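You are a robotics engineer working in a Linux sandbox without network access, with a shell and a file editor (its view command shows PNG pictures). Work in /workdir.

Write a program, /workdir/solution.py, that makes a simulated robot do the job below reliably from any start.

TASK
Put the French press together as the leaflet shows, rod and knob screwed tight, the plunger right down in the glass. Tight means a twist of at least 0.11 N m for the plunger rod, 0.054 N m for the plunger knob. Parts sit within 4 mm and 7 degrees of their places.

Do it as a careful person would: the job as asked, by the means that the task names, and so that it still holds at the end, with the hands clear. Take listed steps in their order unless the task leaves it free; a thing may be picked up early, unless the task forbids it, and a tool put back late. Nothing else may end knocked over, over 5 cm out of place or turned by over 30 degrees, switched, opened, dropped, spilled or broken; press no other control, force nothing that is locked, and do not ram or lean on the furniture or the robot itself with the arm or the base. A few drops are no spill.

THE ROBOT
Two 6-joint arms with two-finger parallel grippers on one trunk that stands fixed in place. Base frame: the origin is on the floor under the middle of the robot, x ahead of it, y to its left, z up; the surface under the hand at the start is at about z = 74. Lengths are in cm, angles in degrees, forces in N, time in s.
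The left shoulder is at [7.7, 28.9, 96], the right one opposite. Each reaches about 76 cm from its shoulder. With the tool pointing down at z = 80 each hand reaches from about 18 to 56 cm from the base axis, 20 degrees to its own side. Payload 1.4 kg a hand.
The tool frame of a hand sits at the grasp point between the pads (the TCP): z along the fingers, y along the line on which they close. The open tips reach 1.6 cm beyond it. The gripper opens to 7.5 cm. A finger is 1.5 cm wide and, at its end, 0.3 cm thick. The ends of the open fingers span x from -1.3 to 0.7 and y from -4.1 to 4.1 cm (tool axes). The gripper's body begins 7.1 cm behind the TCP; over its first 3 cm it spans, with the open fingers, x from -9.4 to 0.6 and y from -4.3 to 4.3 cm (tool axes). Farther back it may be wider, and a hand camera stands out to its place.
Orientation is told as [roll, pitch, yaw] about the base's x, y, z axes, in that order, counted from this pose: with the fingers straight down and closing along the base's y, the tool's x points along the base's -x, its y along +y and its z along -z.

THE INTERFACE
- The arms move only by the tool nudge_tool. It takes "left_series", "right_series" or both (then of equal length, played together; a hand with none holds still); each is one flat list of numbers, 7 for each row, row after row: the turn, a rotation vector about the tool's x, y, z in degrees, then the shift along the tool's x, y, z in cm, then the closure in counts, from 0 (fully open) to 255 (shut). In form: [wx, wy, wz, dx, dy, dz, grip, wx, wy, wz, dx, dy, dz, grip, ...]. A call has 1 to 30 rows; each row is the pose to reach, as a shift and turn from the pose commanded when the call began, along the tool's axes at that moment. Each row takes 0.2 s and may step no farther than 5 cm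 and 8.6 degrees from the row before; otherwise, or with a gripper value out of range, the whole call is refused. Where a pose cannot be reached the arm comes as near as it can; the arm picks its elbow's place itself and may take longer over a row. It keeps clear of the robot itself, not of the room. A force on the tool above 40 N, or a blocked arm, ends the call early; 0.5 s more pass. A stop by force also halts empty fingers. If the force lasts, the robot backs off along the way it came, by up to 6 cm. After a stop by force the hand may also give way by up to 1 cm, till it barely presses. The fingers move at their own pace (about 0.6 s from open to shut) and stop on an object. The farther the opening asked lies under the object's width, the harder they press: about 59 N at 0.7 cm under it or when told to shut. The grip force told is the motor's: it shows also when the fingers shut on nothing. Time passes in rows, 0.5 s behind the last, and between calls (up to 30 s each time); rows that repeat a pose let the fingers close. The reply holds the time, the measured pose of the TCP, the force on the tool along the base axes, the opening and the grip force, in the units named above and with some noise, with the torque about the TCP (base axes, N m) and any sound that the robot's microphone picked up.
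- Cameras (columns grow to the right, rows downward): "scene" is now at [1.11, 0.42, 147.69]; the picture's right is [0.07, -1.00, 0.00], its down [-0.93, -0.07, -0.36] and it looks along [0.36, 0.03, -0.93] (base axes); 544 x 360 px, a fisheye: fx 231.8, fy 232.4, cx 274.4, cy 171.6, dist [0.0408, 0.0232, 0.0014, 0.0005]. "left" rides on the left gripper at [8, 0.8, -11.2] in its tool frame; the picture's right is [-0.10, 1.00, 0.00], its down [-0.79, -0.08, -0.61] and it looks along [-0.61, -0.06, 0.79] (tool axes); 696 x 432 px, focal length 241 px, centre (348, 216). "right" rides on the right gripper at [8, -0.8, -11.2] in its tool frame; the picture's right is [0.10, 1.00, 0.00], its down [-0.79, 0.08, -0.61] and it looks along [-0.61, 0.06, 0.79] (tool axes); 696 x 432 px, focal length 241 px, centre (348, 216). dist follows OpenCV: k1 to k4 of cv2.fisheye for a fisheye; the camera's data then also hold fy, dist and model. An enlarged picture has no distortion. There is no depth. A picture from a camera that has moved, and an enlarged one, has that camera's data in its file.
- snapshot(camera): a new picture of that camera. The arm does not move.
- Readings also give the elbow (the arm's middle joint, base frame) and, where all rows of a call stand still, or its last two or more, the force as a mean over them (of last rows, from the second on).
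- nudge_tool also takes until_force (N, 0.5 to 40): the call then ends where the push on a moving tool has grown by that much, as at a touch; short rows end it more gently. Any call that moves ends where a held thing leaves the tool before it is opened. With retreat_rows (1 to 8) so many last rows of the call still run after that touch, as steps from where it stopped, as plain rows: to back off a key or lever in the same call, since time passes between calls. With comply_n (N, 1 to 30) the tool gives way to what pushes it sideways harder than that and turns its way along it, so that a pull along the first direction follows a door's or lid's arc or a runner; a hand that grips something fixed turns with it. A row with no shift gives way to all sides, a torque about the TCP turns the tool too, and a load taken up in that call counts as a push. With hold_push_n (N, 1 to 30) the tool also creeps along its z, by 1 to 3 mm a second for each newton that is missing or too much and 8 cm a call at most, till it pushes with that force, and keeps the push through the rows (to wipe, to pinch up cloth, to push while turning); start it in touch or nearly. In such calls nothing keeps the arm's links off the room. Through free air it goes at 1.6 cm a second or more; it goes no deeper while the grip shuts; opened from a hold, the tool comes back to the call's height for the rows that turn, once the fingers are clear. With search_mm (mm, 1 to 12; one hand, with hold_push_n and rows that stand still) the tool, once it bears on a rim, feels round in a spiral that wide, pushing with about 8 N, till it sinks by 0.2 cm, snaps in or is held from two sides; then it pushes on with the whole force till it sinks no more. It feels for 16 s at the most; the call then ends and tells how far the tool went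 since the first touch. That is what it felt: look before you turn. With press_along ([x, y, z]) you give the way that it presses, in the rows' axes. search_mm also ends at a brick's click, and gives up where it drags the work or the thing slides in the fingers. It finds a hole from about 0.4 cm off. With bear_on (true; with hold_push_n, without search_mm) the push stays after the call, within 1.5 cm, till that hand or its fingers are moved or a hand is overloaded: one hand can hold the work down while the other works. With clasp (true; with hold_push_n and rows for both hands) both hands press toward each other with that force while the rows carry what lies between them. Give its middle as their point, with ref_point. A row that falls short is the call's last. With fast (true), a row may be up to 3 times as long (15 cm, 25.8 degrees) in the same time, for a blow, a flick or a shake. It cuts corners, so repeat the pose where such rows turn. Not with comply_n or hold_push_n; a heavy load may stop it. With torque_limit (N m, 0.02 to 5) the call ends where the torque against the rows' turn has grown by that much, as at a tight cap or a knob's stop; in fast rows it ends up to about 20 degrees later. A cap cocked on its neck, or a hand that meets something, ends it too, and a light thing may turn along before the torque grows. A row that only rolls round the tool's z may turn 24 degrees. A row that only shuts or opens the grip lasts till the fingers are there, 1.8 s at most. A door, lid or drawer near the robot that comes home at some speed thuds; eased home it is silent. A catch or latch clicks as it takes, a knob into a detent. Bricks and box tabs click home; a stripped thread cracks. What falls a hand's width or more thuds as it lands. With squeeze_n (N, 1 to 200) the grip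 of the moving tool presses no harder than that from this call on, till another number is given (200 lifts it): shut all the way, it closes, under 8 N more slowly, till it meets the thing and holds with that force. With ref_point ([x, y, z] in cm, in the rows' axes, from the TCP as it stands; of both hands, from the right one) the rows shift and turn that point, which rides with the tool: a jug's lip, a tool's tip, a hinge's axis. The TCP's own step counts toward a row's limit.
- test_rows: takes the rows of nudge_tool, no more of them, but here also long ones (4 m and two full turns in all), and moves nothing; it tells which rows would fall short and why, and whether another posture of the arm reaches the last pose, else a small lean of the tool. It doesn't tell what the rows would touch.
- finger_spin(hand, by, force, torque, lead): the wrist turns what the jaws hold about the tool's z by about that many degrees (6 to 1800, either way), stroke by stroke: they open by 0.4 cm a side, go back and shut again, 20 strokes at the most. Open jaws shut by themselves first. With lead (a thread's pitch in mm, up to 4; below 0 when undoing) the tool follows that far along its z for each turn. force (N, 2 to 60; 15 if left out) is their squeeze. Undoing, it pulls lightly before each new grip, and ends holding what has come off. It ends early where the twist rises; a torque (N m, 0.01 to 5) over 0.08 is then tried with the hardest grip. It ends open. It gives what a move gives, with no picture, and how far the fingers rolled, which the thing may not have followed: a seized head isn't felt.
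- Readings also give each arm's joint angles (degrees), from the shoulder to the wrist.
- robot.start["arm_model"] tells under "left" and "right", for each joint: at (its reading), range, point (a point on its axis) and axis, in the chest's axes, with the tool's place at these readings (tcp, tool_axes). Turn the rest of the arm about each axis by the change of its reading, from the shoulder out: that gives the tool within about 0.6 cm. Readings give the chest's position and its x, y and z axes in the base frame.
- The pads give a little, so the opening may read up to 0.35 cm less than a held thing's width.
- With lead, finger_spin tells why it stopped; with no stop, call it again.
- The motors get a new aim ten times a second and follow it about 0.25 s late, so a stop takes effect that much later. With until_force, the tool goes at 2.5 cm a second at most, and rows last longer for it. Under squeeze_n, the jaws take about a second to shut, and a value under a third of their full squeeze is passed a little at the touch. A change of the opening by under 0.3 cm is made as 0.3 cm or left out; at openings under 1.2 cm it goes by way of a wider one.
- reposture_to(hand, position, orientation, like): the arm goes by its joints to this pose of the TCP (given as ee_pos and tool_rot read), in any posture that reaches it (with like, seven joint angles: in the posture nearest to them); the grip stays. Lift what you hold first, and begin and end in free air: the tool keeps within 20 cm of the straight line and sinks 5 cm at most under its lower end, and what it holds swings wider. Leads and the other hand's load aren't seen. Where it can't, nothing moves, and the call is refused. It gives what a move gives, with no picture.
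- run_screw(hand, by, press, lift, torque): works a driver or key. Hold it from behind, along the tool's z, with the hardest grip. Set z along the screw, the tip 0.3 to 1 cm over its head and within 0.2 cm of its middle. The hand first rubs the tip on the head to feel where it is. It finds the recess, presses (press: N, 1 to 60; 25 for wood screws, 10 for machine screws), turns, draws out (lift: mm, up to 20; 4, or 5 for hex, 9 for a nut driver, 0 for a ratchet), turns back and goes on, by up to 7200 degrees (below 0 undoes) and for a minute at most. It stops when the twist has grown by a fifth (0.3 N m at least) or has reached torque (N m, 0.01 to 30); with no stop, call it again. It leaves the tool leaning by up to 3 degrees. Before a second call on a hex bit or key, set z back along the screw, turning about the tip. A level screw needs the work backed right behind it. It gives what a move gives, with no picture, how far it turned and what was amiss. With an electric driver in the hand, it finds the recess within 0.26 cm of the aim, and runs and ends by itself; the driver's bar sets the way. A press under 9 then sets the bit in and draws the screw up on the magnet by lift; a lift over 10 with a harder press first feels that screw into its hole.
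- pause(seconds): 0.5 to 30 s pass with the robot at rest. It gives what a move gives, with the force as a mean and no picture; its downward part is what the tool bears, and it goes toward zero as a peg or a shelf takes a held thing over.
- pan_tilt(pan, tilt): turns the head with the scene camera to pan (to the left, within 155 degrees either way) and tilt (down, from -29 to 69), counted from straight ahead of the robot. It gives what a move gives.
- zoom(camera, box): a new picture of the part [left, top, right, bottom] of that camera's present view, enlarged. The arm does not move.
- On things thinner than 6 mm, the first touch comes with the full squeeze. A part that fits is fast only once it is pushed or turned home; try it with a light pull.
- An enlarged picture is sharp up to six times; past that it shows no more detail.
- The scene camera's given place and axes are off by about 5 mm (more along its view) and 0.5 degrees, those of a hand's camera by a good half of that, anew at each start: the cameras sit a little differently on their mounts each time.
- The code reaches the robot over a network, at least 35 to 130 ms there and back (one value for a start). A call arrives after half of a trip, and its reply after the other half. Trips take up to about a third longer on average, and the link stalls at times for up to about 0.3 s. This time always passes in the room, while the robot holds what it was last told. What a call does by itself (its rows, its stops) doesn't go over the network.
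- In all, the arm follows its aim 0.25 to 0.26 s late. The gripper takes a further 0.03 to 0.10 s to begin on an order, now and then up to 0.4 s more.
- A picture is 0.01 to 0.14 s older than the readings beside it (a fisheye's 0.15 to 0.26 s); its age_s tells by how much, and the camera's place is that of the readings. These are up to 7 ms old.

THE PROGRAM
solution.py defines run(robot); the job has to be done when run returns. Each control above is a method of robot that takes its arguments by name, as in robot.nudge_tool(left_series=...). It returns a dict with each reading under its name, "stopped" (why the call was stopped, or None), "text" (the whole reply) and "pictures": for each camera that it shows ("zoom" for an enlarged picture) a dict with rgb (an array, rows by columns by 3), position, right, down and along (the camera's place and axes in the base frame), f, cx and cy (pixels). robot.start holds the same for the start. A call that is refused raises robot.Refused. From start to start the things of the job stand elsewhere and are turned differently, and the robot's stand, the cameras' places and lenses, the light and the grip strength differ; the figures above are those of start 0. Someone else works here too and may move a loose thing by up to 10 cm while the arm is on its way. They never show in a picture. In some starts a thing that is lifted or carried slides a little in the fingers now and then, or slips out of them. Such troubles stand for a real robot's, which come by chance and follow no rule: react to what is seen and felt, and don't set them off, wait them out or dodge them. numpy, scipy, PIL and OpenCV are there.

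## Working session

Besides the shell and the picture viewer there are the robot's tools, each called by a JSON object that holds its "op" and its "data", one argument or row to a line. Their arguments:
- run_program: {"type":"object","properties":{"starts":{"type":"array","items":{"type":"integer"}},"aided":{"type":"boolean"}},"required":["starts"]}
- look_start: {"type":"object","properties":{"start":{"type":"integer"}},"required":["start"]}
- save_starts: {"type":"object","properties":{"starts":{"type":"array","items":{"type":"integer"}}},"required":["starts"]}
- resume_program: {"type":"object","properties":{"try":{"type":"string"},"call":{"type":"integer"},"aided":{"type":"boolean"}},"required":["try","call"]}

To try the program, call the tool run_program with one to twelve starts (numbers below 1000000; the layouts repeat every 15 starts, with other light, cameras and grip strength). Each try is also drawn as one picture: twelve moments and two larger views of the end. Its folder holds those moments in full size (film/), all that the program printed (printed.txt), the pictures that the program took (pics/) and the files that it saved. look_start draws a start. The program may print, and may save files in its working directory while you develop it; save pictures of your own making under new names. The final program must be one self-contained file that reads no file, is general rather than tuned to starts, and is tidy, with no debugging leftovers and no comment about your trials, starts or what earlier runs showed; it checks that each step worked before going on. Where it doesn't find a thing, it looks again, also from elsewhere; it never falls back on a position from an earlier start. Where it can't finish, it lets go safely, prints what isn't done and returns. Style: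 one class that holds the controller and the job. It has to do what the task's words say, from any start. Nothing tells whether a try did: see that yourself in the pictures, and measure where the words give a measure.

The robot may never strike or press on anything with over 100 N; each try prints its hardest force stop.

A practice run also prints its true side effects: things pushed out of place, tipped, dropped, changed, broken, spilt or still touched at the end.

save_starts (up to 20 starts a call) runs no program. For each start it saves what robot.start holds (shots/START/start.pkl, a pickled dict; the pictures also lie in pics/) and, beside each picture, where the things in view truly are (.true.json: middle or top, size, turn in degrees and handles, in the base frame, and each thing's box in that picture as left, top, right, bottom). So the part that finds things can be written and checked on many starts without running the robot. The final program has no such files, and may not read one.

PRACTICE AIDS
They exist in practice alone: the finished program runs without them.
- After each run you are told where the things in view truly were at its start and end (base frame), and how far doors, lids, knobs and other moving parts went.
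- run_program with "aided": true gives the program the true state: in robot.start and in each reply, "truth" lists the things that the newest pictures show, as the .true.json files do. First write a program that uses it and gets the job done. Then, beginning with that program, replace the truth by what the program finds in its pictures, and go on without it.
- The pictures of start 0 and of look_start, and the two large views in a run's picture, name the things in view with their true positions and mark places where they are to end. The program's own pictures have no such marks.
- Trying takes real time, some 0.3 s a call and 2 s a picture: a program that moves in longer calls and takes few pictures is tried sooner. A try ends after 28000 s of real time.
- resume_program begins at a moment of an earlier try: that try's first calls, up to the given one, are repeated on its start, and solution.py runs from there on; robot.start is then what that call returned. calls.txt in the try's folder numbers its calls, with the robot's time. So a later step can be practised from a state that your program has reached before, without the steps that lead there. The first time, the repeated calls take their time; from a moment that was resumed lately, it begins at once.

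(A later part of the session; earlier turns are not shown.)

```bash
cd /workdir; cat src/b_est.py
```

```text
class FrenchPress:
    """The controller and the job."""

    def __init__(self, robot):
        self.robot = robot
        self.troubles = Trouble, robot.Refused, ValueError
        self.x, self.P = np.zeros(0), np.zeros((0, 0))
        self.scene = self.add_node('scene', None, np.eye(4), [.5, .5, .5, .4, .4, .7])
        self.left, self.right = self.arms = [self.add_arm('left', 1), self.add_arm('right', -1)]
        self.parts = {name: self.add_part(name, **data) for name, data in PARTS.items()}
        (self.cross, self.silver, self.red, self.gold, self.spiral, self.rod, self.guard, self.lid,
         self.bush, self.knob, self.glass, self.frame) = self.parts.values()
        self.random = np.random.default_rng(0)
        self.room = self.view = None
        self.handle = 0

    # ---- The state: every camera and part is a node that hangs on an arm, a part or the room.

    def allot(self, mean, sigma):
        n = len(self.x)
        self.x = np.r_[self.x, mean]
        self.P = np.pad(self.P, (0, len(sigma)))
        self.P[n:, n:] = np.diag(np.square(sigma))
        return slice(n, len(self.x))

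    def add_node(self, name, parent, rest, sigma):
        return Record(name=name, parent=parent, rest=rest, pivot=0, slot=self.allot(np.zeros(len(sigma)), sigma))

    def add_part(self, name, outline, rings, recess=0, wall=0, weight=.2, **data):
        part = self.add_node(name, None, np.eye(4), np.zeros(6))
        vars(part).update(data, outline=np.array(outline, float), rings=rings, recess=recess, wall=wall,
                          weight=weight, height=outline[-1][1], radius=max(outline)[0],
                          clear=name == 'glass beaker', lines=None, found=False, sure=False)
        return part

    def add_arm(self, name, side):
        """An arm's errors: joint zeros, sag under gravity, and the seat of its shoulder."""
        arm = Record(name=name, side=side, held=None, closure=0, command=None, way_back=None,
                     slack=np.zeros(6), way=np.zeros(6), bias=np.zeros(6), lead=np.zeros(6))
        arm.zeros = self.allot([0, .3, .2, 0, 0, 0], [.3, .5, .6, 4.5, 3.5, 5])
        arm.sag = self.allot([0, .055, 0, .3, .6, 0], [0, .02, .05, .3, .5, 0])
        arm.seat = self.allot([0, -1.15, 0, 0, 0, -.3], [.2, .35, .3, .4, .3, .3])
        coupling = np.eye(len(self.x))
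        coupling[arm.seat.start + 3, arm.zeros.start + 3] = .38
        self.P = coupling @ self.P @ coupling.T
        self.read_joints(arm, self.robot.start)
        arm.view = self.robot.start['pictures'][name]
        mount = inverse(forward(side, arm.q)[0]) @ camera_pose(arm.view)
        arm.camera = self.add_node(name, arm, mount, [.25, .25, .25, .18, .18, .35])
        arm.fingers = self.add_node('fingers', arm, np.eye(4), np.zeros(6))
        edges = FINGER_EDGES + [0, OPEN / 2, 0]
        vars(arm.fingers).update(lines=np.vstack([edges, edges * [1, -1, 1]]), height=0)
        return arm

    def read_joints(self, arm, reply):
        """Take the joint readings, refined by the finer reading of the tool's position."""
        q = np.array(reply[arm.name + '_joint angles'])[[0, 1, 3, 4, 5, 6]]
        places = forward(arm.side, q + np.vstack([np.zeros(6), .01 * np.eye(6)]))[0][:, :3, 3]
        rate = 100 * (places[1:] - places[0])
        arm.q = q + rate @ np.linalg.solve(rate.T @ rate + .25 * np.eye(3), reply[arm.name + '_ee_pos'] - places[0])
        arm.opening = reply[arm.name + '_grip_width']
        arm.force = np.array(reply[arm.name + '_contact_force'])
        arm.torque = np.array(reply[arm.name + '_wrist_torque'])

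    def other(self, arm):
        return self.left if arm is self.right else self.right

    def seat_error(self, arm, x):
        origin = shift(shoulder(arm.side))
        return origin @ motion(x[..., arm.seat]) @ inverse(origin)

    def joint_error(self, arm, q, x):
        return x[..., arm.zeros] + x[..., arm.sag] * gravity_torque(arm.side, q)

    def pose(self, node, x=None):
        """Where a tool, camera or part truly is, for the present state or for the states x."""
        x = self.x if x is None else x
        if node is None:
            return np.eye(4)
        if node is self.left or node is self.right:
            q = node.q + node.slack + self.joint_error(node, node.q, x)
            return self.seat_error(node, x) @ forward(node.side, q)[0]
        return self.pose(node.parent, x) @ node.rest @ motion(x[..., node.slot]) @ shift([0, 0, -node.pivot])

    def place(self, node):
        return self.pose(node)[:3, 3]

    def hang(self, part, parent, T, sigma, pivot=0):
        """From now on the part goes with the parent; T is its pose relative to it."""
        part.parent, part.rest, part.pivot = parent, T @ shift([0, 0, pivot]), pivot
        part.found = part.sure = True
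        self.x[part.slot] = self.P[part.slot] = self.P[:, part.slot] = 0
        self.doubt(part.slot, sigma)

    def stand(self, part, position, sigma):
        self.hang(part, None, shift(position), [0, 0, 0, sigma, sigma, .01])

    def doubt(self, slot, sigma):
        self.P[slot, slot] += np.diag(np.square(sigma))

    def root(self, part):
        while part.parent is not None and part.parent.name in PARTS:
            part = part.parent
        return part

    def group(self, part):
        """The part and all that rides on it."""
        riders = [other for other in self.parts.values() if other.parent is part]
        return [part] + [member for rider in riders for member in self.group(rider)]

    def known(self):
        return [part for part in self.parts.values() if self.root(part).found]

    def standing(self):
        return [part for part in self.known() if self.root(part).parent is None]

    def state_axes(self):
        """The state's independent errors, one standard deviation in each row."""
        variances, vectors = np.linalg.eigh(self.P)
        keep = variances > 1e-11
        return (vectors[:, keep] * np.sqrt(variances[keep])).T

    # ---- Pictures

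    def picture(self, camera, data, swing=np.eye(4)):
        """Wrap a pinhole picture and mask what the arms cover in it."""
        rgb = data['rgb']
        pic = Record(camera=camera, swing=swing, rgb=rgb, image=16 * np.sqrt(rgb.astype(np.float32) + 4),
                     f=data['f'], centre=np.array([data['cx'], data['cy']]) - .5, cache={},
                     mask=(rgb.max(2) == 0).astype(np.uint8))
        pic.mask = cv2.dilate(cv2.erode(pic.mask, np.ones((7, 7))), np.ones((15, 15)))
        eye = self.eye(pic)
        for arm in self.arms:
            tool = eye @ self.pose(arm)
            margin = .1 if camera is arm.camera else .3
            finger = (FINGER_HULL[:, None] + margin * grid(*[[-1, 1]] * 3)).reshape(-1, 3) + [0, arm.opening / 2, 0]
            rack = grid([-1, 1.9], [-3.7, 3.7], [-6.4, -11])
            for corners in finger, finger * [1, -1, 1], rack:
                uv, depth = project(pic, carry(tool, corners))
                if depth.min() > 1:
                    cv2.fillConvexPoly(pic.mask, cv2.convexHull(uv.astype(np.int32)), 1)
            if camera is not arm.camera:
                centres, radii = self.balls(arm, arm.q[None], self.pose(arm)[None], arm.opening)
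                uv, depth = project(pic, carry(eye, centres[0]))
                for (u, v), z, r in zip(uv, depth, radii):
                    if z > 2 * r > 1.9:
                        cv2.circle(pic.mask, (int(u), int(v)), int(1.15 * pic.f * (r + .3) / z), 1, -1)
        return pic

    def balls(self, arm, q, tools, opening):
        hand = hand_balls(arm.side, opening)
        centres, radii = link_balls(arm.side, q)
        return np.concatenate([carry(tools, hand[:, :3]), centres], 1), np.r_[hand[:, 3], radii]

    def eye(self, pic, x=None):
        """Takes base coordinates to those of the picture's camera."""
        return inverse(self.pose(pic.camera, x) @ pic.swing)

    def edges(self, pic, parts, x=None, step=5):
        eye = self.eye(pic, x)
        blockers = [(part, eye @ self.pose(part, x)) for part in self.known()]
        return [edge_points(pic, part, eye @ self.pose(part, x), blockers, step) for part in parts]

    def sweep(self, pic, parts):
        """The state, within its three most telling errors, that lays the parts best on edges."""
        edges = self.edges(pic, parts, step=8)
        normal = np.vstack([edge.normal for edge in edges])
        if len(normal) < 8:
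            return self.x
        some = slice(None, None, len(normal) // 250 + 1)

        def pixels(x):
            eye = self.eye(pic, x)
            points = [carry(eye @ self.pose(part, x), edge.local) for part, edge in zip(parts, edges)]
            return project(pic, np.concatenate(points, -2)[..., some, :])[0]

        axes = self.state_axes()
        moves = (pixels(self.x + .01 * axes) - pixels(self.x)).reshape(len(axes), -1) / .01
        mix, sigma, _ = np.linalg.svd(moves / np.sqrt(moves.shape[1] / 2), full_matrices=False)
        sigma = sigma[:3] + 1e-6
        ways = mix[:, :3].T @ axes / sigma[:, None]
        best, span = np.zeros(3), 3 * sigma
        while span.max() > 4:
            step = max(span.max() / 10, 1.5)
            trials = best + step * grid(*[np.arange(-k, k + 1) for k in np.round(span / step)])
            score = edge_match(pic, pixels(self.x + trials @ ways), normal[some], int(.7 * step + .5))
            best = trials[np.argmax(score * (1 - .015 * ((trials / sigma) ** 2).sum(1)))]
            span = np.minimum(span, 2 * step)
        return self.x + best @ ways

    def fit(self, pic, parts, guess):
        """An iterated Kalman update on the parts' edges: state, covariance and each part's score.

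        The score is the share of a part's visible outline that was met; nan if too little shows.
        """
        axes = self.state_axes()
        n = len(axes)
        z = np.linalg.lstsq(axes.T, guess - self.x, rcond=None)[0]
        fine = max(1, pic.f / 700) if pic.camera is not self.scene else 1
        for reach in fine * np.array([6, 4, 2.5]):
            x = self.x + (z + np.vstack([np.zeros(n), .001 * np.eye(n)])) @ axes
            eye, rows = self.eye(pic, x), []
            for i, (part, edge) in enumerate(zip(parts, self.edges(pic, parts, x[0]))):
                if len(edge.uv) >= 10:
                    T = eye @ self.pose(part, x)
                    lever = (edge.plane * (pic.f / edge.depth)[:, None])[:, :, None] * np.pad(
                        edge.local, ((0, 0), (0, 1)), constant_values=1)[:, None]
                    rate = lever.reshape(-1, 12) @ (T[1:, :3] - T[0, :3]).reshape(n, 12).T / .001
                    noise = np.hypot(.5, .015 * pic.f / edge.depth)
                    rows.append((rate, *edge_peaks(pic, edge, reach), noise, np.full(len(noise), i)))
            if not rows:
                return self.x, self.P, np.full(len(parts), np.nan)
            offsets = np.vstack([row[1] for row in rows])
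            rate, clarity, noise, owner = (np.concatenate([row[i] for row in rows]) for i in (0, 2, 3, 4))
            share = np.minimum(1, 25 / np.bincount(owner)[owner])
            step = np.zeros(n)
            for width in reach * np.array([.6, .6, .5, .5, .4, .4, .33, .33]):
                pull = clarity * np.exp(-.5 * ((offsets - (rate @ step)[:, None]) / width) ** 2)
                total = pull.sum(1)
                weight = share * total / (total + .25) / np.maximum(noise, .6 * width) ** 2
                information = rate.T @ (rate * weight[:, None]) + np.eye(n)
                step = np.linalg.solve(information, rate.T @ (weight * (pull * offsets).sum(1) / (total + 1e-9)) - z)
            z = z + step
        hit = np.sqrt(clarity * np.exp(-((offsets - (rate @ step)[:, None]) / (2.4 * noise[:, None])) ** 2)).max(1)
        scores = np.array([hit[owner == i].mean() if i in owner else np.nan for i in range(len(parts))])
        return self.x + z @ axes, axes.T @ np.linalg.solve(information, axes), scores

    def estimate(self, pic, parts, doubts=(), guess=None):
        """State, covariance and scores after a picture, given more doubt about some slots of the state."""
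        prior = self.P.copy()
        for slot, sigma in doubts:
            self.doubt(slot, sigma)
        x, P, scores = self.fit(pic, parts, self.sweep(pic, parts) if guess is None else guess)
        good = [part for part, score in zip(parts, scores) if score > SEEN]
        if good and (scores <= SEEN).any():
            x, P, _ = self.fit(pic, good, x)
        self.P = prior
        return Record(x=x, P=(P + P.T) / 2, scores=scores)

    def second_opinions(self, pic, parts, plain, moved):
        """Estimates for what may have happened unnoticed: an arm is off, a load has slid, a part was pushed."""
        roots = {self.root(part).name for part in parts}
        for arm in self.arms:
            laden = arm.held is not None and arm.held.name in roots
            if laden or pic.camera is arm.camera:
                yield self.estimate(pic, parts, [(arm.zeros, 8 * DRIFT)])
            if laden:
                slide = .3 * (arm.gripped.height - arm.gripped.grip[0])
                yield self.estimate(pic, parts, [(arm.held.slot, [1.5, 4, 0, .25, .05, slide])])
        if moved is not None and self.share_in_view(pic, self.group(self.root(moved))) > .25:
            push, prior = (self.root(moved).slot, [0, 0, 0, .6, .6, 0]), (self.x, self.P)
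            self.x, self.P = plain.x, plain.P.copy()
            self.doubt(*push)
            guess = self.sweep(pic, self.group(self.root(moved)))
            self.x, self.P = prior
            yield self.estimate(pic, parts, [push], guess)

    def share_in_view(self, pic, parts):
        """The most that the picture can show of the outline of any of the parts."""
        eye = self.eye(pic)
        wholes = [len(outline_points(pic, part, eye @ self.pose(part), 5)[0]) for part in parts]
        return max(len(edge.uv) / max(whole, 1) for edge, whole in zip(self.edges(pic, parts), wholes))

    def observe(self, pic, parts, moved=None):
        """Update the state from those parts that show where expected; returns all their scores.

        A second opinion is taken up if the parts fit clearly better with it.
        """
        plain = best = self.estimate(pic, parts)
        margin = .05
        for other in self.second_opinions(pic, parts, plain, moved):
            gains = np.maximum(other.scores, SEEN) - np.maximum(plain.scores, SEEN)
            gain = np.nansum(gains) / np.sqrt(np.isfinite(gains).sum() + 1e-9)
            if gain > margin:
                best, margin = other, gain
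        if (best.scores > SEEN + .1).any():
            self.x, self.P = best.x, best.P
        return dict(zip((part.name for part in parts), best.scores))

    def colour_miss(self, pic, part, T):
        """How far the colour on the part, at poses T in the camera's frame, is from its own."""
        colour = np.median(tint(pic, project(pic, carry(T, circle(*part.paint)))[0]), -2)
        return np.linalg.norm((colour - part.colour) * COLOUR_WEIGHT, axis=-1)

    def open_to_view(self, pic, part, spots):
        """Which spots have room for the part and are not behind the things that stand about."""
        good = np.ones(len(spots), bool)
        for other in self.standing():
            if self.root(other) is not part:
                good &= np.linalg.norm((spots - self.place(other))[:, :2], axis=1) > other.radius + part.radius
        if self.room is not None:
            sight = spots + np.array([0, 4, 8, 12])[:, None, None] * unit(self.place(pic.camera) - spots)
            cells = np.moveaxis(sight + [0, 60, 2 - TABLE], -1, 0)
            good &= ndimage.map_coordinates(self.room.gaps, cells, order=0, mode='nearest').min(0) > 0
        return good

    def candidates(self, pic, part, face):
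        """The few places where the edges of a part with its riders, and the colour of its face, match best."""
        eye, group = self.eye(pic), self.group(part)
        places, scores = [np.zeros((0, 3))], []
        for middle in grid(*[np.arange(low + 4, high, 8) for low, high in WORKSPACE.T], [part.foot]):
            self.stand(part, middle, 0)
            members = [(member, eye @ self.pose(member)) for member in group]
            edges = [edge_points(pic, member, T, members, 7, False) for member, T in members]
            points = np.vstack([carry(self.pose(member), edge.local) for member, edge in zip(group, edges)])
            spots = middle + grid(np.arange(-4, 4, .3), np.arange(-4, 4, .3), [0])
            spots = spots[self.open_to_view(pic, part, spots)]
            if len(points) >= 10 and len(spots):
                some, T = slice(None, None, len(points) // 60 + 1), eye @ shift(spots - middle)
                shrink = int(np.clip(.25 * pic.f / carry(eye, points)[:, 2].mean() + .5, 1, 6))
                normal = np.vstack([edge.normal for edge in edges])
                score = edge_match(pic, project(pic, carry(T, points[some]))[0], normal[some], shrink)
                places.append(spots)
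                scores.extend(score - .25 * np.minimum(self.colour_miss(pic, face, T @ self.pose(face)), 1))
        return best_apart(np.vstack(places), np.array(scores), 2, 5)

    def find(self, pic, part):
        """Search the table for a standing part with its riders, and take it into the state."""
        group, best = self.group(part), Record(merit=0)
        face = [member for member in group if member is part or member.radius > 2][-1]
        for spot in self.candidates(pic, part, face):
            self.stand(part, spot, 1.5)
            x, P, fits = self.fit(pic, group, self.x)
            score = min(fits[[member is face for member in group]][0], np.nanmean(np.r_[fits, SEEN]) + .05)
            merit = score - .4 * self.colour_miss(pic, face, self.eye(pic, x) @ self.pose(face, x))
            if merit > best.merit:
                best = Record(merit=merit, spot=spot, x=x, P=P)
        if best.merit > SEEN:
            self.stand(part, best.spot, 1.5)
            self.x, self.P = best.x, best.P
        part.found, part.sure = best.merit > SEEN, best.merit > CLEAR_SIGHT and pic.camera is self.scene

    def overhead(self, tiles):
        """Join enlarged scene pictures into one that looks straight down on the table."""
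        given = self.scene.rest = camera_pose(tiles[0])
        cells = grid(FAR - np.arange(88 * PER_CM) / PER_CM, LEFT - np.arange(108 * PER_CM) / PER_CM, [TABLE])
        points = carry(inverse(given), cells).reshape(88 * PER_CM, -1, 3)
        total, weights = 0, 1e-9
        for tile in tiles:
            uv = (points[..., :2] / points[..., 2:] * tile['f'] + [tile['cx'] - .5, tile['cy'] - .5]).astype(np.float32)
            weight = np.minimum(uv, np.array(tile['rgb'].shape[1::-1]) - 1 - uv).min(-1, keepdims=True).clip(0) ** 4
            total, weights = total + weight * cv2.remap(tile['rgb'], uv, None, cv2.INTER_CUBIC), weights + weight
        position = given[:3, 3]
        view = dict(rgb=np.round(total / weights).astype(np.uint8), f=PER_CM * (position[2] - TABLE),
                    cx=PER_CM * (LEFT - position[1]) + .5, cy=PER_CM * (FAR - position[0]) + .5)
        return self.picture(self.scene, view, inverse(given) @ shift(position) @ turn(2, 90) @ TOOL_DOWN)
```

```bash
cd /workdir; cat src/c_mot.py
```

```text
    # ---- Looking

    def zoom(self, camera, centre, half_size, limits):
        half = np.minimum(half_size, np.array(limits) / 2)
        centre = np.clip(centre, half, limits - half)
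        box = [int(v) for v in np.r_[centre - half, centre + half]]
        return self.robot.zoom(camera=camera, box=box)['pictures']['zoom']

    def scene_zoom(self, point, half_size):
        return self.zoom('scene', fisheye_pixel(self.view, point), half_size, self.view['rgb'].shape[1::-1])

    def scene_picture(self, point, half_size=45):
        data = self.scene_zoom(point, half_size)
        self.scene.rest = camera_pose(data)
        return self.picture(self.scene, data)

    def hand_picture(self, arm, point=None, extent=None):
        """The hand camera's whole view, or the part of it within extent of a point."""
        if point is None:
            return self.picture(arm.camera, self.robot.snapshot(camera=arm.name)['pictures'][arm.name])
        lens = arm.view
        size = np.array(lens['rgb'].shape[1::-1])
        x, y, z = carry(inverse(self.pose(arm.camera)), point[None])[0]
        centre = np.array([lens['cx'], lens['cy']]) + lens['f'] * np.array([x, y]) / z
        half = max(lens['f'] * extent / z, size[1] / 8) * size / size[1]
        return self.picture(arm.camera, self.zoom(arm.name, centre, half, size))

    def watch(self, arm, point):
        """Turn a parked hand so that its camera sees the point past its fingers; tells whether it can."""
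        position, heading = PARKED[arm.name]
        turns = grid(heading + np.arange(-90, 121, 10), [0, 15, 30, 45])
        goals = np.array([self.pose(arm), *tool_pose(position, *turns.T)])
        x, y, z = carry(inverse(goals @ arm.camera.rest), point[None])[:, 0].T
        across, down, margin = np.array([abs(x), y, 5 + 0 * z]) / np.maximum(z, .1)
        blocked = (down > -.15 - margin) & (across < np.minimum(down + .45, .85) + margin)
        good = (across < 1.1) & (abs(down) < .62) & ~blocked
        good &= self.clearance(arm, goals, arm.opening)[0] > 3
        best = np.argmin(np.where(good, distance(goals[0], goals), np.inf))
        if best:
            self.travel(arm, goals[best])
        return good.any()

    def views(self, point, extent, busy=None):
        """Pictures of a point from the idle hands, the head and, last, the busy hand."""
        idle = [arm for arm in self.arms if arm is not busy and self.watch(arm, point)]
        pics = [self.hand_picture(arm, point, 2 * extent) for arm in idle] + [self.scene_picture(point)]
        return pics + [self.hand_picture(busy, point, extent)] if busy else pics

    def best_scores(self, pics, parts, moved=None):
        """Update the state from all the pictures; returns each part's best score, nan if it never shows."""
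        scores = [self.observe(pic, parts, moved) for pic in pics]
        return {part.name: np.fmax.reduce([score[part.name] for score in scores]) for part in parts}

    def survey(self):
        """With the arms out of the way, find every loose part that is not where it was."""
        self.park_both()
        pic = self.overhead([self.scene_zoom((x, y * spread, TABLE), 56)
                             for x, spread in ((31, .9), (60, 1.15)) for y in (20, -5, -31)])
        if self.known():
            scores = self.observe(pic, self.standing())
            for part in self.standing():
                if part.parent is None and np.nanmax([0, *(scores[p.name] for p in self.group(part))]) <= CLEAR_SIGHT:
                    part.found = False
        for part in sorted(self.parts.values(), key=lambda part: -part.radius - np.linalg.norm(part.colour)):
            if part.parent is None and not part.found:
                self.find(pic, part)
        if self.frame.found:
            self.find_handle(pic)
        if self.room is None:
            self.map_room(pic)

    def find_handle(self, pic):
        angles = np.arange(0, 360, 4)
        T = self.eye(pic) @ self.pose(self.frame) @ turn(2, angles)
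        colours = np.array([tint(pic, project(pic, carry(T, HANDLE + [0, y, 0]))[0]) for y in (0, -1.5, 1.5)])
        unlike = np.linalg.norm(colours - self.knob.colour, axis=-1).clip(0, .6)
        for part in self.known():
            if self.root(part) is not self.frame and not part.clear:
                back = inverse(self.eye(pic) @ self.pose(part))
                points, eye = carry(back @ T, HANDLE).reshape(-1, 3), back[:3, 3]
                covered = hidden(part, points + 20 * unit(points - eye), eye, .3)
                unlike[:, covered.reshape(len(angles), -1)] = .4
        unlike = unlike.mean(-1)
        self.handle = angles[np.argmin(unlike[0] - .35 * (unlike[1] + unlike[2]))]

    def map_room(self, pic):
        """Tell the bare table from the board, the wall and other things on it, on a 1 cm grid."""
        eye, skipped = self.eye(pic), cv2.dilate(pic.mask, np.ones((11 * PER_CM, 11 * PER_CM)))
        for part in self.known():
            points = np.vstack([circle(part.radius + 1, z) for z in (0, part.height + .3)])
            if part is self.frame:
                points = np.vstack([points] + [carry(turn(2, self.handle + a), 1.15 * HANDLE) for a in (-10, 10)])
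            uv = project(pic, carry(eye @ self.pose(part), points))[0]
            cv2.fillConvexPoly(skipped, cv2.convexHull(uv.astype(np.int32)), 1)
        cells = grid(np.arange(FAR + 1), np.arange(-60, 61), [TABLE]).reshape(FAR + 1, -1, 3)
        uv = project(pic, carry(eye, cells))[0]
        inside = (uv > 0).all(-1) & (uv < np.array(skipped.shape[::-1]) - 1).all(-1)
        inside[inside] = skipped[uv[inside][:, 1].astype(int), uv[inside][:, 0].astype(int)] == 0
        colour = ndimage.median_filter(tint(pic)[::2, ::2, :2], (3, 3, 1))
        colour = colour[tuple(np.clip(uv[..., 1 - i] / 2, 0, colour.shape[i] - 1).astype(int) for i in (0, 1))]
        off = colour - np.median(colour[30:70, 25:70][inside[30:70, 25:70]], 0)
        kinds = np.select([np.linalg.norm(off, axis=-1) < .08, off[..., 0] - off[..., 1] > .4], [0, 1], 2)
        wall = np.percentile(cells[inside & (kinds == 0)][:, 1], 99.7)
        kinds = kinds[tuple(ndimage.distance_transform_edt(~inside, return_distances=False, return_indices=True))]
        bare = ndimage.binary_closing(np.pad(kinds == 0, 2, 'edge'), np.ones((2, 2)))[2:-2, 2:-2]
        top = np.maximum.accumulate(ndimage.binary_opening(bare, np.ones((1, 5))), 0)
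        front = np.median(top.argmax(0)[20:70])
        on_board = [self.place(part) for part in self.known() if part.foot > TABLE]
        near = np.linalg.norm((cells[:, :, None] - np.reshape(on_board, (-1, 3)))[..., :2], axis=-1).min(-1, initial=99) < 11
        board = ndimage.binary_dilation(ndimage.binary_opening(near & (kinds == 1) & (cells[..., 0] > front), np.ones((3, 3))), np.ones((3, 3)))
        clutter = ~bare & ~board & (cells[..., 0] > front + 2) & (cells[..., 1] < wall - 1)
        clutter = ndimage.binary_fill_holes(ndimage.binary_opening(clutter, np.ones((2, 2))))
        labels = ndimage.label(clutter)[0]
        backed = clutter & np.isin(labels, labels[-1])
        heights = np.where(backed, np.minimum(4.7 * ndimage.distance_transform_edt(backed), 30), 7 * clutter)
        self.room = Record(
            wall=wall, floor=np.where(board, BOARD, TABLE),
            free=ndimage.distance_transform_edt(bare & ~board & (cells[..., 0] > front) & (cells[..., 1] < wall)),
            gaps=ndimage.distance_transform_edt(np.arange(60) >= heights[..., None]) - .5,
            posts=[(x, y, (BOARD + 76.6) / 2, 1.5, .9, 0) for x, y, _ in on_board])

    # ---- Keeping clear

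    def cylinders(self, part):
        """The part as upright cylinders: middle, radius, half height and rounding."""
        T, solids = self.pose(part), []
        slim = [z for r, z in part.outline if r < .45 * part.radius and z > 0 and part is not self.frame]
        steps = [0] + slim[:1] + [part.height]
        for low, high in zip(steps, steps[1:]):
            radius = max([r for r, z in part.outline if low < z <= high] + [.3])
            solids.append((*(T @ [0, 0, (low + high) / 2, 1])[:3], radius, (high - low) / 2, 0))
        return solids

    def handle_cylinders(self):
        T = self.pose(self.frame) @ turn(2, self.handle)
        return [(*(T @ [r, 0, 4.6, 1])[:3], 1, 4.2, 0) for r in (4.5, 6.1, 7.7) if self.frame.found]

    def limits(self, arm):
        """The range of the joint readings; it binds both them and the true angles."""
        zeros = self.x[arm.zeros]
        return JOINT_MIN - np.minimum(zeros, 0), JOINT_MAX - np.maximum(zeros, 0)

    def postures(self, arm, tools):
        """Roughly the joint readings for tool poses, and how far each is from its limit; -9 out of reach."""
        q = backward(arm.side, inverse(self.seat_error(arm, self.x)) @ tools) - self.x[arm.zeros]
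        low, high = self.limits(arm)
        return np.nan_to_num(q), np.nan_to_num(np.minimum(q - low, high - q), nan=-9)

    def clearance(self, arm, tools, opening, ignore=(), laden=True, margin=2.5):
        """For tool poses: the room left around the arm and its load, and under them (-9 out of reach).

        Of the things to ignore, parts count as absent and the other arm as parked.
        """
        q, spare = self.postures(arm, tools)
        ok = spare.min(-1) > margin
        around, under = np.full((2, len(tools)), -9.)
        if not ok.any():
            return around, under
        centres, radii = self.balls(arm, q[ok], tools[ok], opening)
        sizes = np.c_[0 * radii, 0 * radii, radii]
        handle = self.handle_cylinders()
        if laden and arm.held is not None:
            solids = [solid for part in self.group(arm.held) for solid in self.cylinders(part)]
            solids = np.array(solids + handle * (arm.held is self.frame))
            centres = np.concatenate([centres, carry(tools[ok] @ inverse(self.pose(arm)), solids[:, :3])], 1)
            sizes, ignore = np.vstack([sizes, solids[:, 3:]]), [*ignore, *self.group(arm.held)]
        x, y, z = centres.astype(np.float32).transpose(2, 0, 1)
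        wide, high, rounding = sizes.astype(np.float32).T
        other = self.other(arm)
        ignored = {thing.name for thing in ignore}
        things = [TRUNK] + [solid for part in self.known() if part.name not in ignored for solid in self.cylinders(part)]
        hand = tool_pose(*PARKED[other.name]) if other.name in ignored else self.pose(other)
        middles, reaches = self.balls(other, np.nan_to_num(backward(other.side, hand[None])), hand[None], OPEN)
        things += [(*middle, 0, 0, r + .5) for middle, r in zip(middles[0], reaches) if r > 1.5]
        things += [(*hand[:3, 3], 0, 0, 4.5)] + handle * (arm.held is not self.frame)
        gaps = np.full(x.shape, 20, np.float32)
        floor = TABLE
        if self.room is not None:
            things += self.room.posts
            gaps = ndimage.map_coordinates(self.room.gaps, [x, y + 60, z - TABLE], order=1, mode='nearest')
            gaps = np.minimum(gaps, self.room.wall - y) - wide
            floor = ndimage.map_coordinates(self.room.floor, [x, y + 60], order=0, mode='nearest')
        for cx, cy, cz, radius, half, round_ in np.array(things, np.float32):
            level = np.maximum(np.sqrt((x - cx) ** 2 + (y - cy) ** 2) - wide - radius, 0)
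            gaps = np.minimum(gaps, np.sqrt(level ** 2 + np.maximum(abs(z - cz) - high - half, 0) ** 2) - round_)
        gaps = np.minimum(gaps, np.hypot(np.maximum(x - wide - DECK[0], 0), np.maximum(z - high - DECK[1], 0)) + 1)
        around[ok] = np.minimum((gaps - rounding).min(1), body_gap(arm.side, q[ok], opening))
        under[ok] = (z - high - rounding - (rounding > .9) - floor).min(1)
        return around, under

    def route(self, arm, goal):
        """Waypoints to the goal that keep well clear of everything."""
        start = self.pose(arm)
        q, spare = self.postures(arm, np.array([start, goal]))
        margin = np.clip(spare.min() - .5, -8, 2.5)

        def room(tools):
            return np.minimum(*self.clearance(arm, tools, arm.opening, margin=margin))

        least = min(1.8, room(np.array([start, goal])).min() - .3)
        for count, scatter in ((0, 0), (26, 9), (60, 15), (90, 22), (140, 12)):
            ends = [lifted(T, h) for T in (start, goal) for h in (4, 9, 15, 21)] if count else []
            shares = self.random.random(3 * count + 1)
            extra = between(start, goal, shares)
            for T, heading in zip(extra, heading_of(forward(arm.side, q[0] + np.outer(shares, q[1] - q[0]))[0])):
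                if arm.held is None:
                    T[:] = T @ turn(1, self.random.uniform(-10, 30))
                T[:3, :3] = turn(2, self.random.normal(heading - heading_of(T), 2 * scatter))[:3, :3] @ T[:3, :3]
                T[:3, 3] += self.random.normal([-3, 0, 6], scatter)
            nodes = np.array([*ends, *extra])
            nodes = np.array([start, goal, *nodes[room(nodes) > least + .7][:count]])
            pairs = [(i, j) for j in range(len(nodes)) for i in range(j)]
            lengths = distance(nodes[[i for i, _ in pairs]], nodes[[j for _, j in pairs]])
            near = np.argsort(lengths)[:8 * count + 1]
            ways = [between(*nodes[list(pairs[k])], np.linspace(0, 1, int(lengths[k] / 2) + 3)) for k in near]
            gaps = np.split(room(np.vstack(ways)), np.cumsum([len(way) for way in ways])[:-1])
            if not count and gaps[0].min() > min(5, max(gaps[0][[0, -1]].min() - .3, 0)) and (
                    lengths[0] < 12 or gaps[0].min() > 4):
                return [goal]
            costs = np.zeros((len(nodes), len(nodes)))
            for k, gap in zip(near, gaps):
                if gap.min() > max(least, -3):
                    costs[pairs[k]] = 3 + lengths[k] * (1 + .06 * np.mean(np.maximum(7 - gap, 0) ** 2))
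            before = dijkstra(costs, directed=False, indices=1, return_predecessors=True)[1]
            if count and before[0] >= 0:
                path = [before[0]]
                while path[-1] != 1:
                    path.append(before[path[-1]])
                return list(nodes[path])
        raise Trouble('there is no clear way for the %s hand' % arm.name)

    # ---- Moving

    def aim(self, arm, tools):
        """The joint angles that truly put the tool at these poses."""
        q = backward(arm.side, inverse(self.seat_error(arm, self.x)) @ tools)
        if np.isnan(q).any():
            raise Trouble('the %s arm is too short' % arm.name)
        return q - self.joint_error(arm, q - self.x[arm.zeros], self.x)

    def take_over(self, arm):
        """Make the commanded pose known by ordering the arm to where it is."""
        q = np.clip(arm.q, JOINT_MIN + .5, JOINT_MAX - .5)
        T = forward(arm.side, q)[0]
        angles = Rotation.from_matrix((T @ TOOL_DOWN)[:3, :3]).as_euler('xyz', degrees=True)
        reply = self.robot.reposture_to(hand=arm.name, position=T[:3, 3].tolist(), orientation=angles.tolist(),
                                        like=np.insert(q, 2, 0).tolist())
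        self.read_joints(arm, reply)
        arm.command = q
        arm.way = arm.bias = arm.lead = np.zeros(6)

    def play(self, arm, moves, **options):
        """Send rows to the arm; tells whether a torque limit ended them. Any other stop is a Trouble."""
        rows = np.c_[moves, np.full(len(moves), arm.closure)].round(4)
        options = {name: value for name, value in options.items() if value is not None}
        reply = self.robot.nudge_tool(**{arm.name + '_series': rows.ravel().tolist()}, **options)
        self.read_joints(arm, reply)
        if reply['stopped'] or 'out of reach' in reply['text']:
            arm.command, arm.way, arm.slack = None, np.zeros(6), np.zeros(6)
            if 'torque grew' not in (reply['stopped'] or ''):
                raise Trouble('the %s arm was stopped (%s)' % (arm.name, reply['stopped'] or 'out of reach'))
        return bool(reply['stopped'])

    def send(self, arm, commands, push=0, torque_limit=None):
        """Play commanded joint angles, pressing down with the force push (one or for each of them)."""
        weight = sum(part.weight for part in self.group(arm.held)) if arm.held else 0
        leads = (np.reshape(push, (-1, 1)) - weight) * strain(arm.side, commands + self.x[arm.zeros])
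        commands, arm.lead = np.vstack([arm.command, np.clip(commands + leads, *self.limits(arm))]), leads[-1]
        poses = forward(arm.side, commands)[0]
        knots = np.cumsum(np.r_[0, 1 + distance(poses[:-1], poses[1:]) // LONGEST_ROW])
        commands = np.array([np.interp(np.arange(1, knots[-1] + 1), knots, angles) for angles in commands.T]).T
        for first in range(0, len(commands), 30):
            chunk = commands[first:first + 30]
            moves = screw(inverse(forward(arm.side, arm.command)[0]) @ forward(arm.side, chunk)[0])
            if self.play(arm, moves, torque_limit=torque_limit):
                return True
            arm.command = chunk[-1]
        return False

    def follow(self, arm, path, touching=False, **options):
        """Lead the joints along a path, each command ahead by the joint's friction and backlash."""
        if arm.command is None:
            self.take_over(arm)
        start = reached = turned = arm.q + arm.slack
        commands, moved = [], np.zeros(6, bool)
        for q in path:
            active = abs(q - reached) > .03
            way = np.where(active, np.sign(q - reached), arm.way)
            turned = np.where(way != arm.way, reached, turned)
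            arm.way, reached, moved = way, np.where(active, q, reached), moved | active
            commands.append(np.where(moved, reached + arm.bias + way * (FRICTION_LAG + BACKLASH), arm.command - arm.lead))
        self.doubt(arm.zeros, DRIFT * np.sqrt(abs(np.array(path) - start).max() / 30 + .02))
        stopped = self.send(arm, np.array(commands + commands[-1:]), **options)
        arm.slack = np.clip(turned - arm.q, -BACKLASH, BACKLASH)
        if not touching:
            self.learn_sag(arm, .2)
        return stopped

    def learn_sag(self, arm, share):
        """Take a share of the joints' unexpected lag into the commands; all of it if it is large."""
        lag = arm.command - arm.lead - arm.q - arm.way * FRICTION_LAG - arm.bias
        arm.bias = np.clip(arm.bias + lag - (1 - share) * np.clip(lag, -FRICTION_LAG, FRICTION_LAG), -3, 3)

    def jiggle(self, arm, tools, push=(0, 0)):
        """Pass these poses with a slight shake that fades at the last, which undoes the joints' friction."""
        if arm.command is None:
            self.take_over(arm)
        strength = np.r_[np.full(len(tools) - 1, 1.2), np.linspace(1.6, .4, 8), 0]
        path = self.aim(arm, tools)[np.minimum(np.arange(len(strength)), len(tools) - 1)]
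        shake = np.outer(strength * (-1) ** np.arange(len(strength)), FRICTION_LAG * [1, 1, -1, 1, 1, 1])
        arm.way = arm.slack = np.zeros(6)
        self.doubt(arm.zeros, .2 * DRIFT + .3 * BACKLASH)
        self.send(arm, path + arm.bias + shake, np.interp(range(len(path)), [-1, len(tools) + 2], push))

    def glide(self, arm, goal, steps):
        """A short, exact move."""
        self.jiggle(arm, between(self.pose(arm), goal, np.arange(1, steps + 1) / steps))

    def move(self, arm, *goals, speed=16, touching=False):
        """Move the tool along straight lines, easing in and out of each."""
        start, tools = self.pose(arm), []
        for goal in goals:
            n = int(distance(start, goal) * np.pi / 2 / min(.2 * speed, 2.1)) + 2
            tools.extend(between(start, goal, .5 - .5 * np.cos(np.pi * np.arange(1, n + 1) / n)))
            start = goal
        self.follow(arm, self.aim(arm, np.array(tools)), touching)

    def travel(self, arm, goal):
        arm.way_back = None
        self.move(arm, *self.route(arm, goal))

    def park(self, arm):
        """Take the hand out of the way and out of sight, as far as its load allows."""
        goal = tool_pose(*PARKED[arm.name])
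        if arm.held is not None:
            hold = self.present_hold(arm)
            hold[:3, 3] = 0
            steps = grid([0, 4, 8, 14, 20], [0, -5, -10, -15], [0, 4, 8], [-40, -20, 0, 20])
            goals = shift(goal[:3, 3] + steps[:, :3]) @ turn(2, PARKED[arm.name][1] + steps[:, 3]) @ hold
            room = np.minimum(*self.clearance(arm, goals, arm.opening))
            goal = goals[np.argmax(np.minimum(room, 4) - abs(steps) @ [.1, .05, .05, .01])]
        if distance(self.pose(arm), goal) > 4:
            self.travel(arm, goal) if self.room else self.move(arm, goal)

    def park_both(self):
        for arm in self.arms:
            self.park(arm)

    def settle(self, arm, goal, tolerance=.1):
        """Bring the tool exactly to a pose in free air."""
        if distance(self.pose(arm), goal) > 1.2:
            self.move(arm, goal, speed=6)
        for _ in range(4):
            self.glide(arm, goal, 2)
            self.learn_sag(arm, .6)
            points = np.array([self.place(arm), self.place(arm.held or arm)])
            miss = carry(goal @ inverse(self.pose(arm)), points) - points
            if np.linalg.norm(miss * [1, 1, .6], axis=1).max() < tolerance:
                break

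    def grip(self, arm, opening, force=None):
        arm.closure = int(round(255 * np.clip(1 - opening / OPEN, 0, 1)))
        self.play(arm, np.zeros((2, 6)), squeeze_n=force)

    def calibrate(self, arm):
        """Learn the errors of the arm and its camera from a few views of the parts."""
        for position, heading, lean in CALIBRATION_VIEWS:
            goal = tool_pose(np.multiply(position, [1, arm.side, 1]), heading * arm.side, lean)
            self.move(arm, goal)
            pic = self.hand_picture(arm)
            self.observe(pic, [arm.fingers])
            self.observe(pic, self.known())
        self.park(arm)

    def missing(self):
        return [part for part in self.parts.values() if part.parent is None and not (part.found and part.sure)]

    def search(self):
        """Look for missing and doubtful parts with the hands' cameras, until each has shown from two places."""
        for arm in self.arms:
            for (x, y), heading, lean in SEARCH_VIEWS:
                goal = tool_pose([x, y * arm.side, 99], heading * arm.side, lean)
                if self.missing() and arm.held is None and self.clearance(arm, goal[None], OPEN)[0][0] > 2:
                    self.travel(arm, goal)
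                    self.search_picture(self.hand_picture(arm))
            self.park(arm)

    def search_picture(self, pic):
        scores = self.observe(pic, self.standing())
        for part in self.missing():
            score = np.fmax.reduce([scores.get(member.name, 0) for member in self.group(part)])
            part.sure = score > CLEAR_SIGHT
            if score <= CLEAR_SIGHT:
                self.find(pic, part)
            if part.found and part is self.frame:
                self.find_handle(pic)
```

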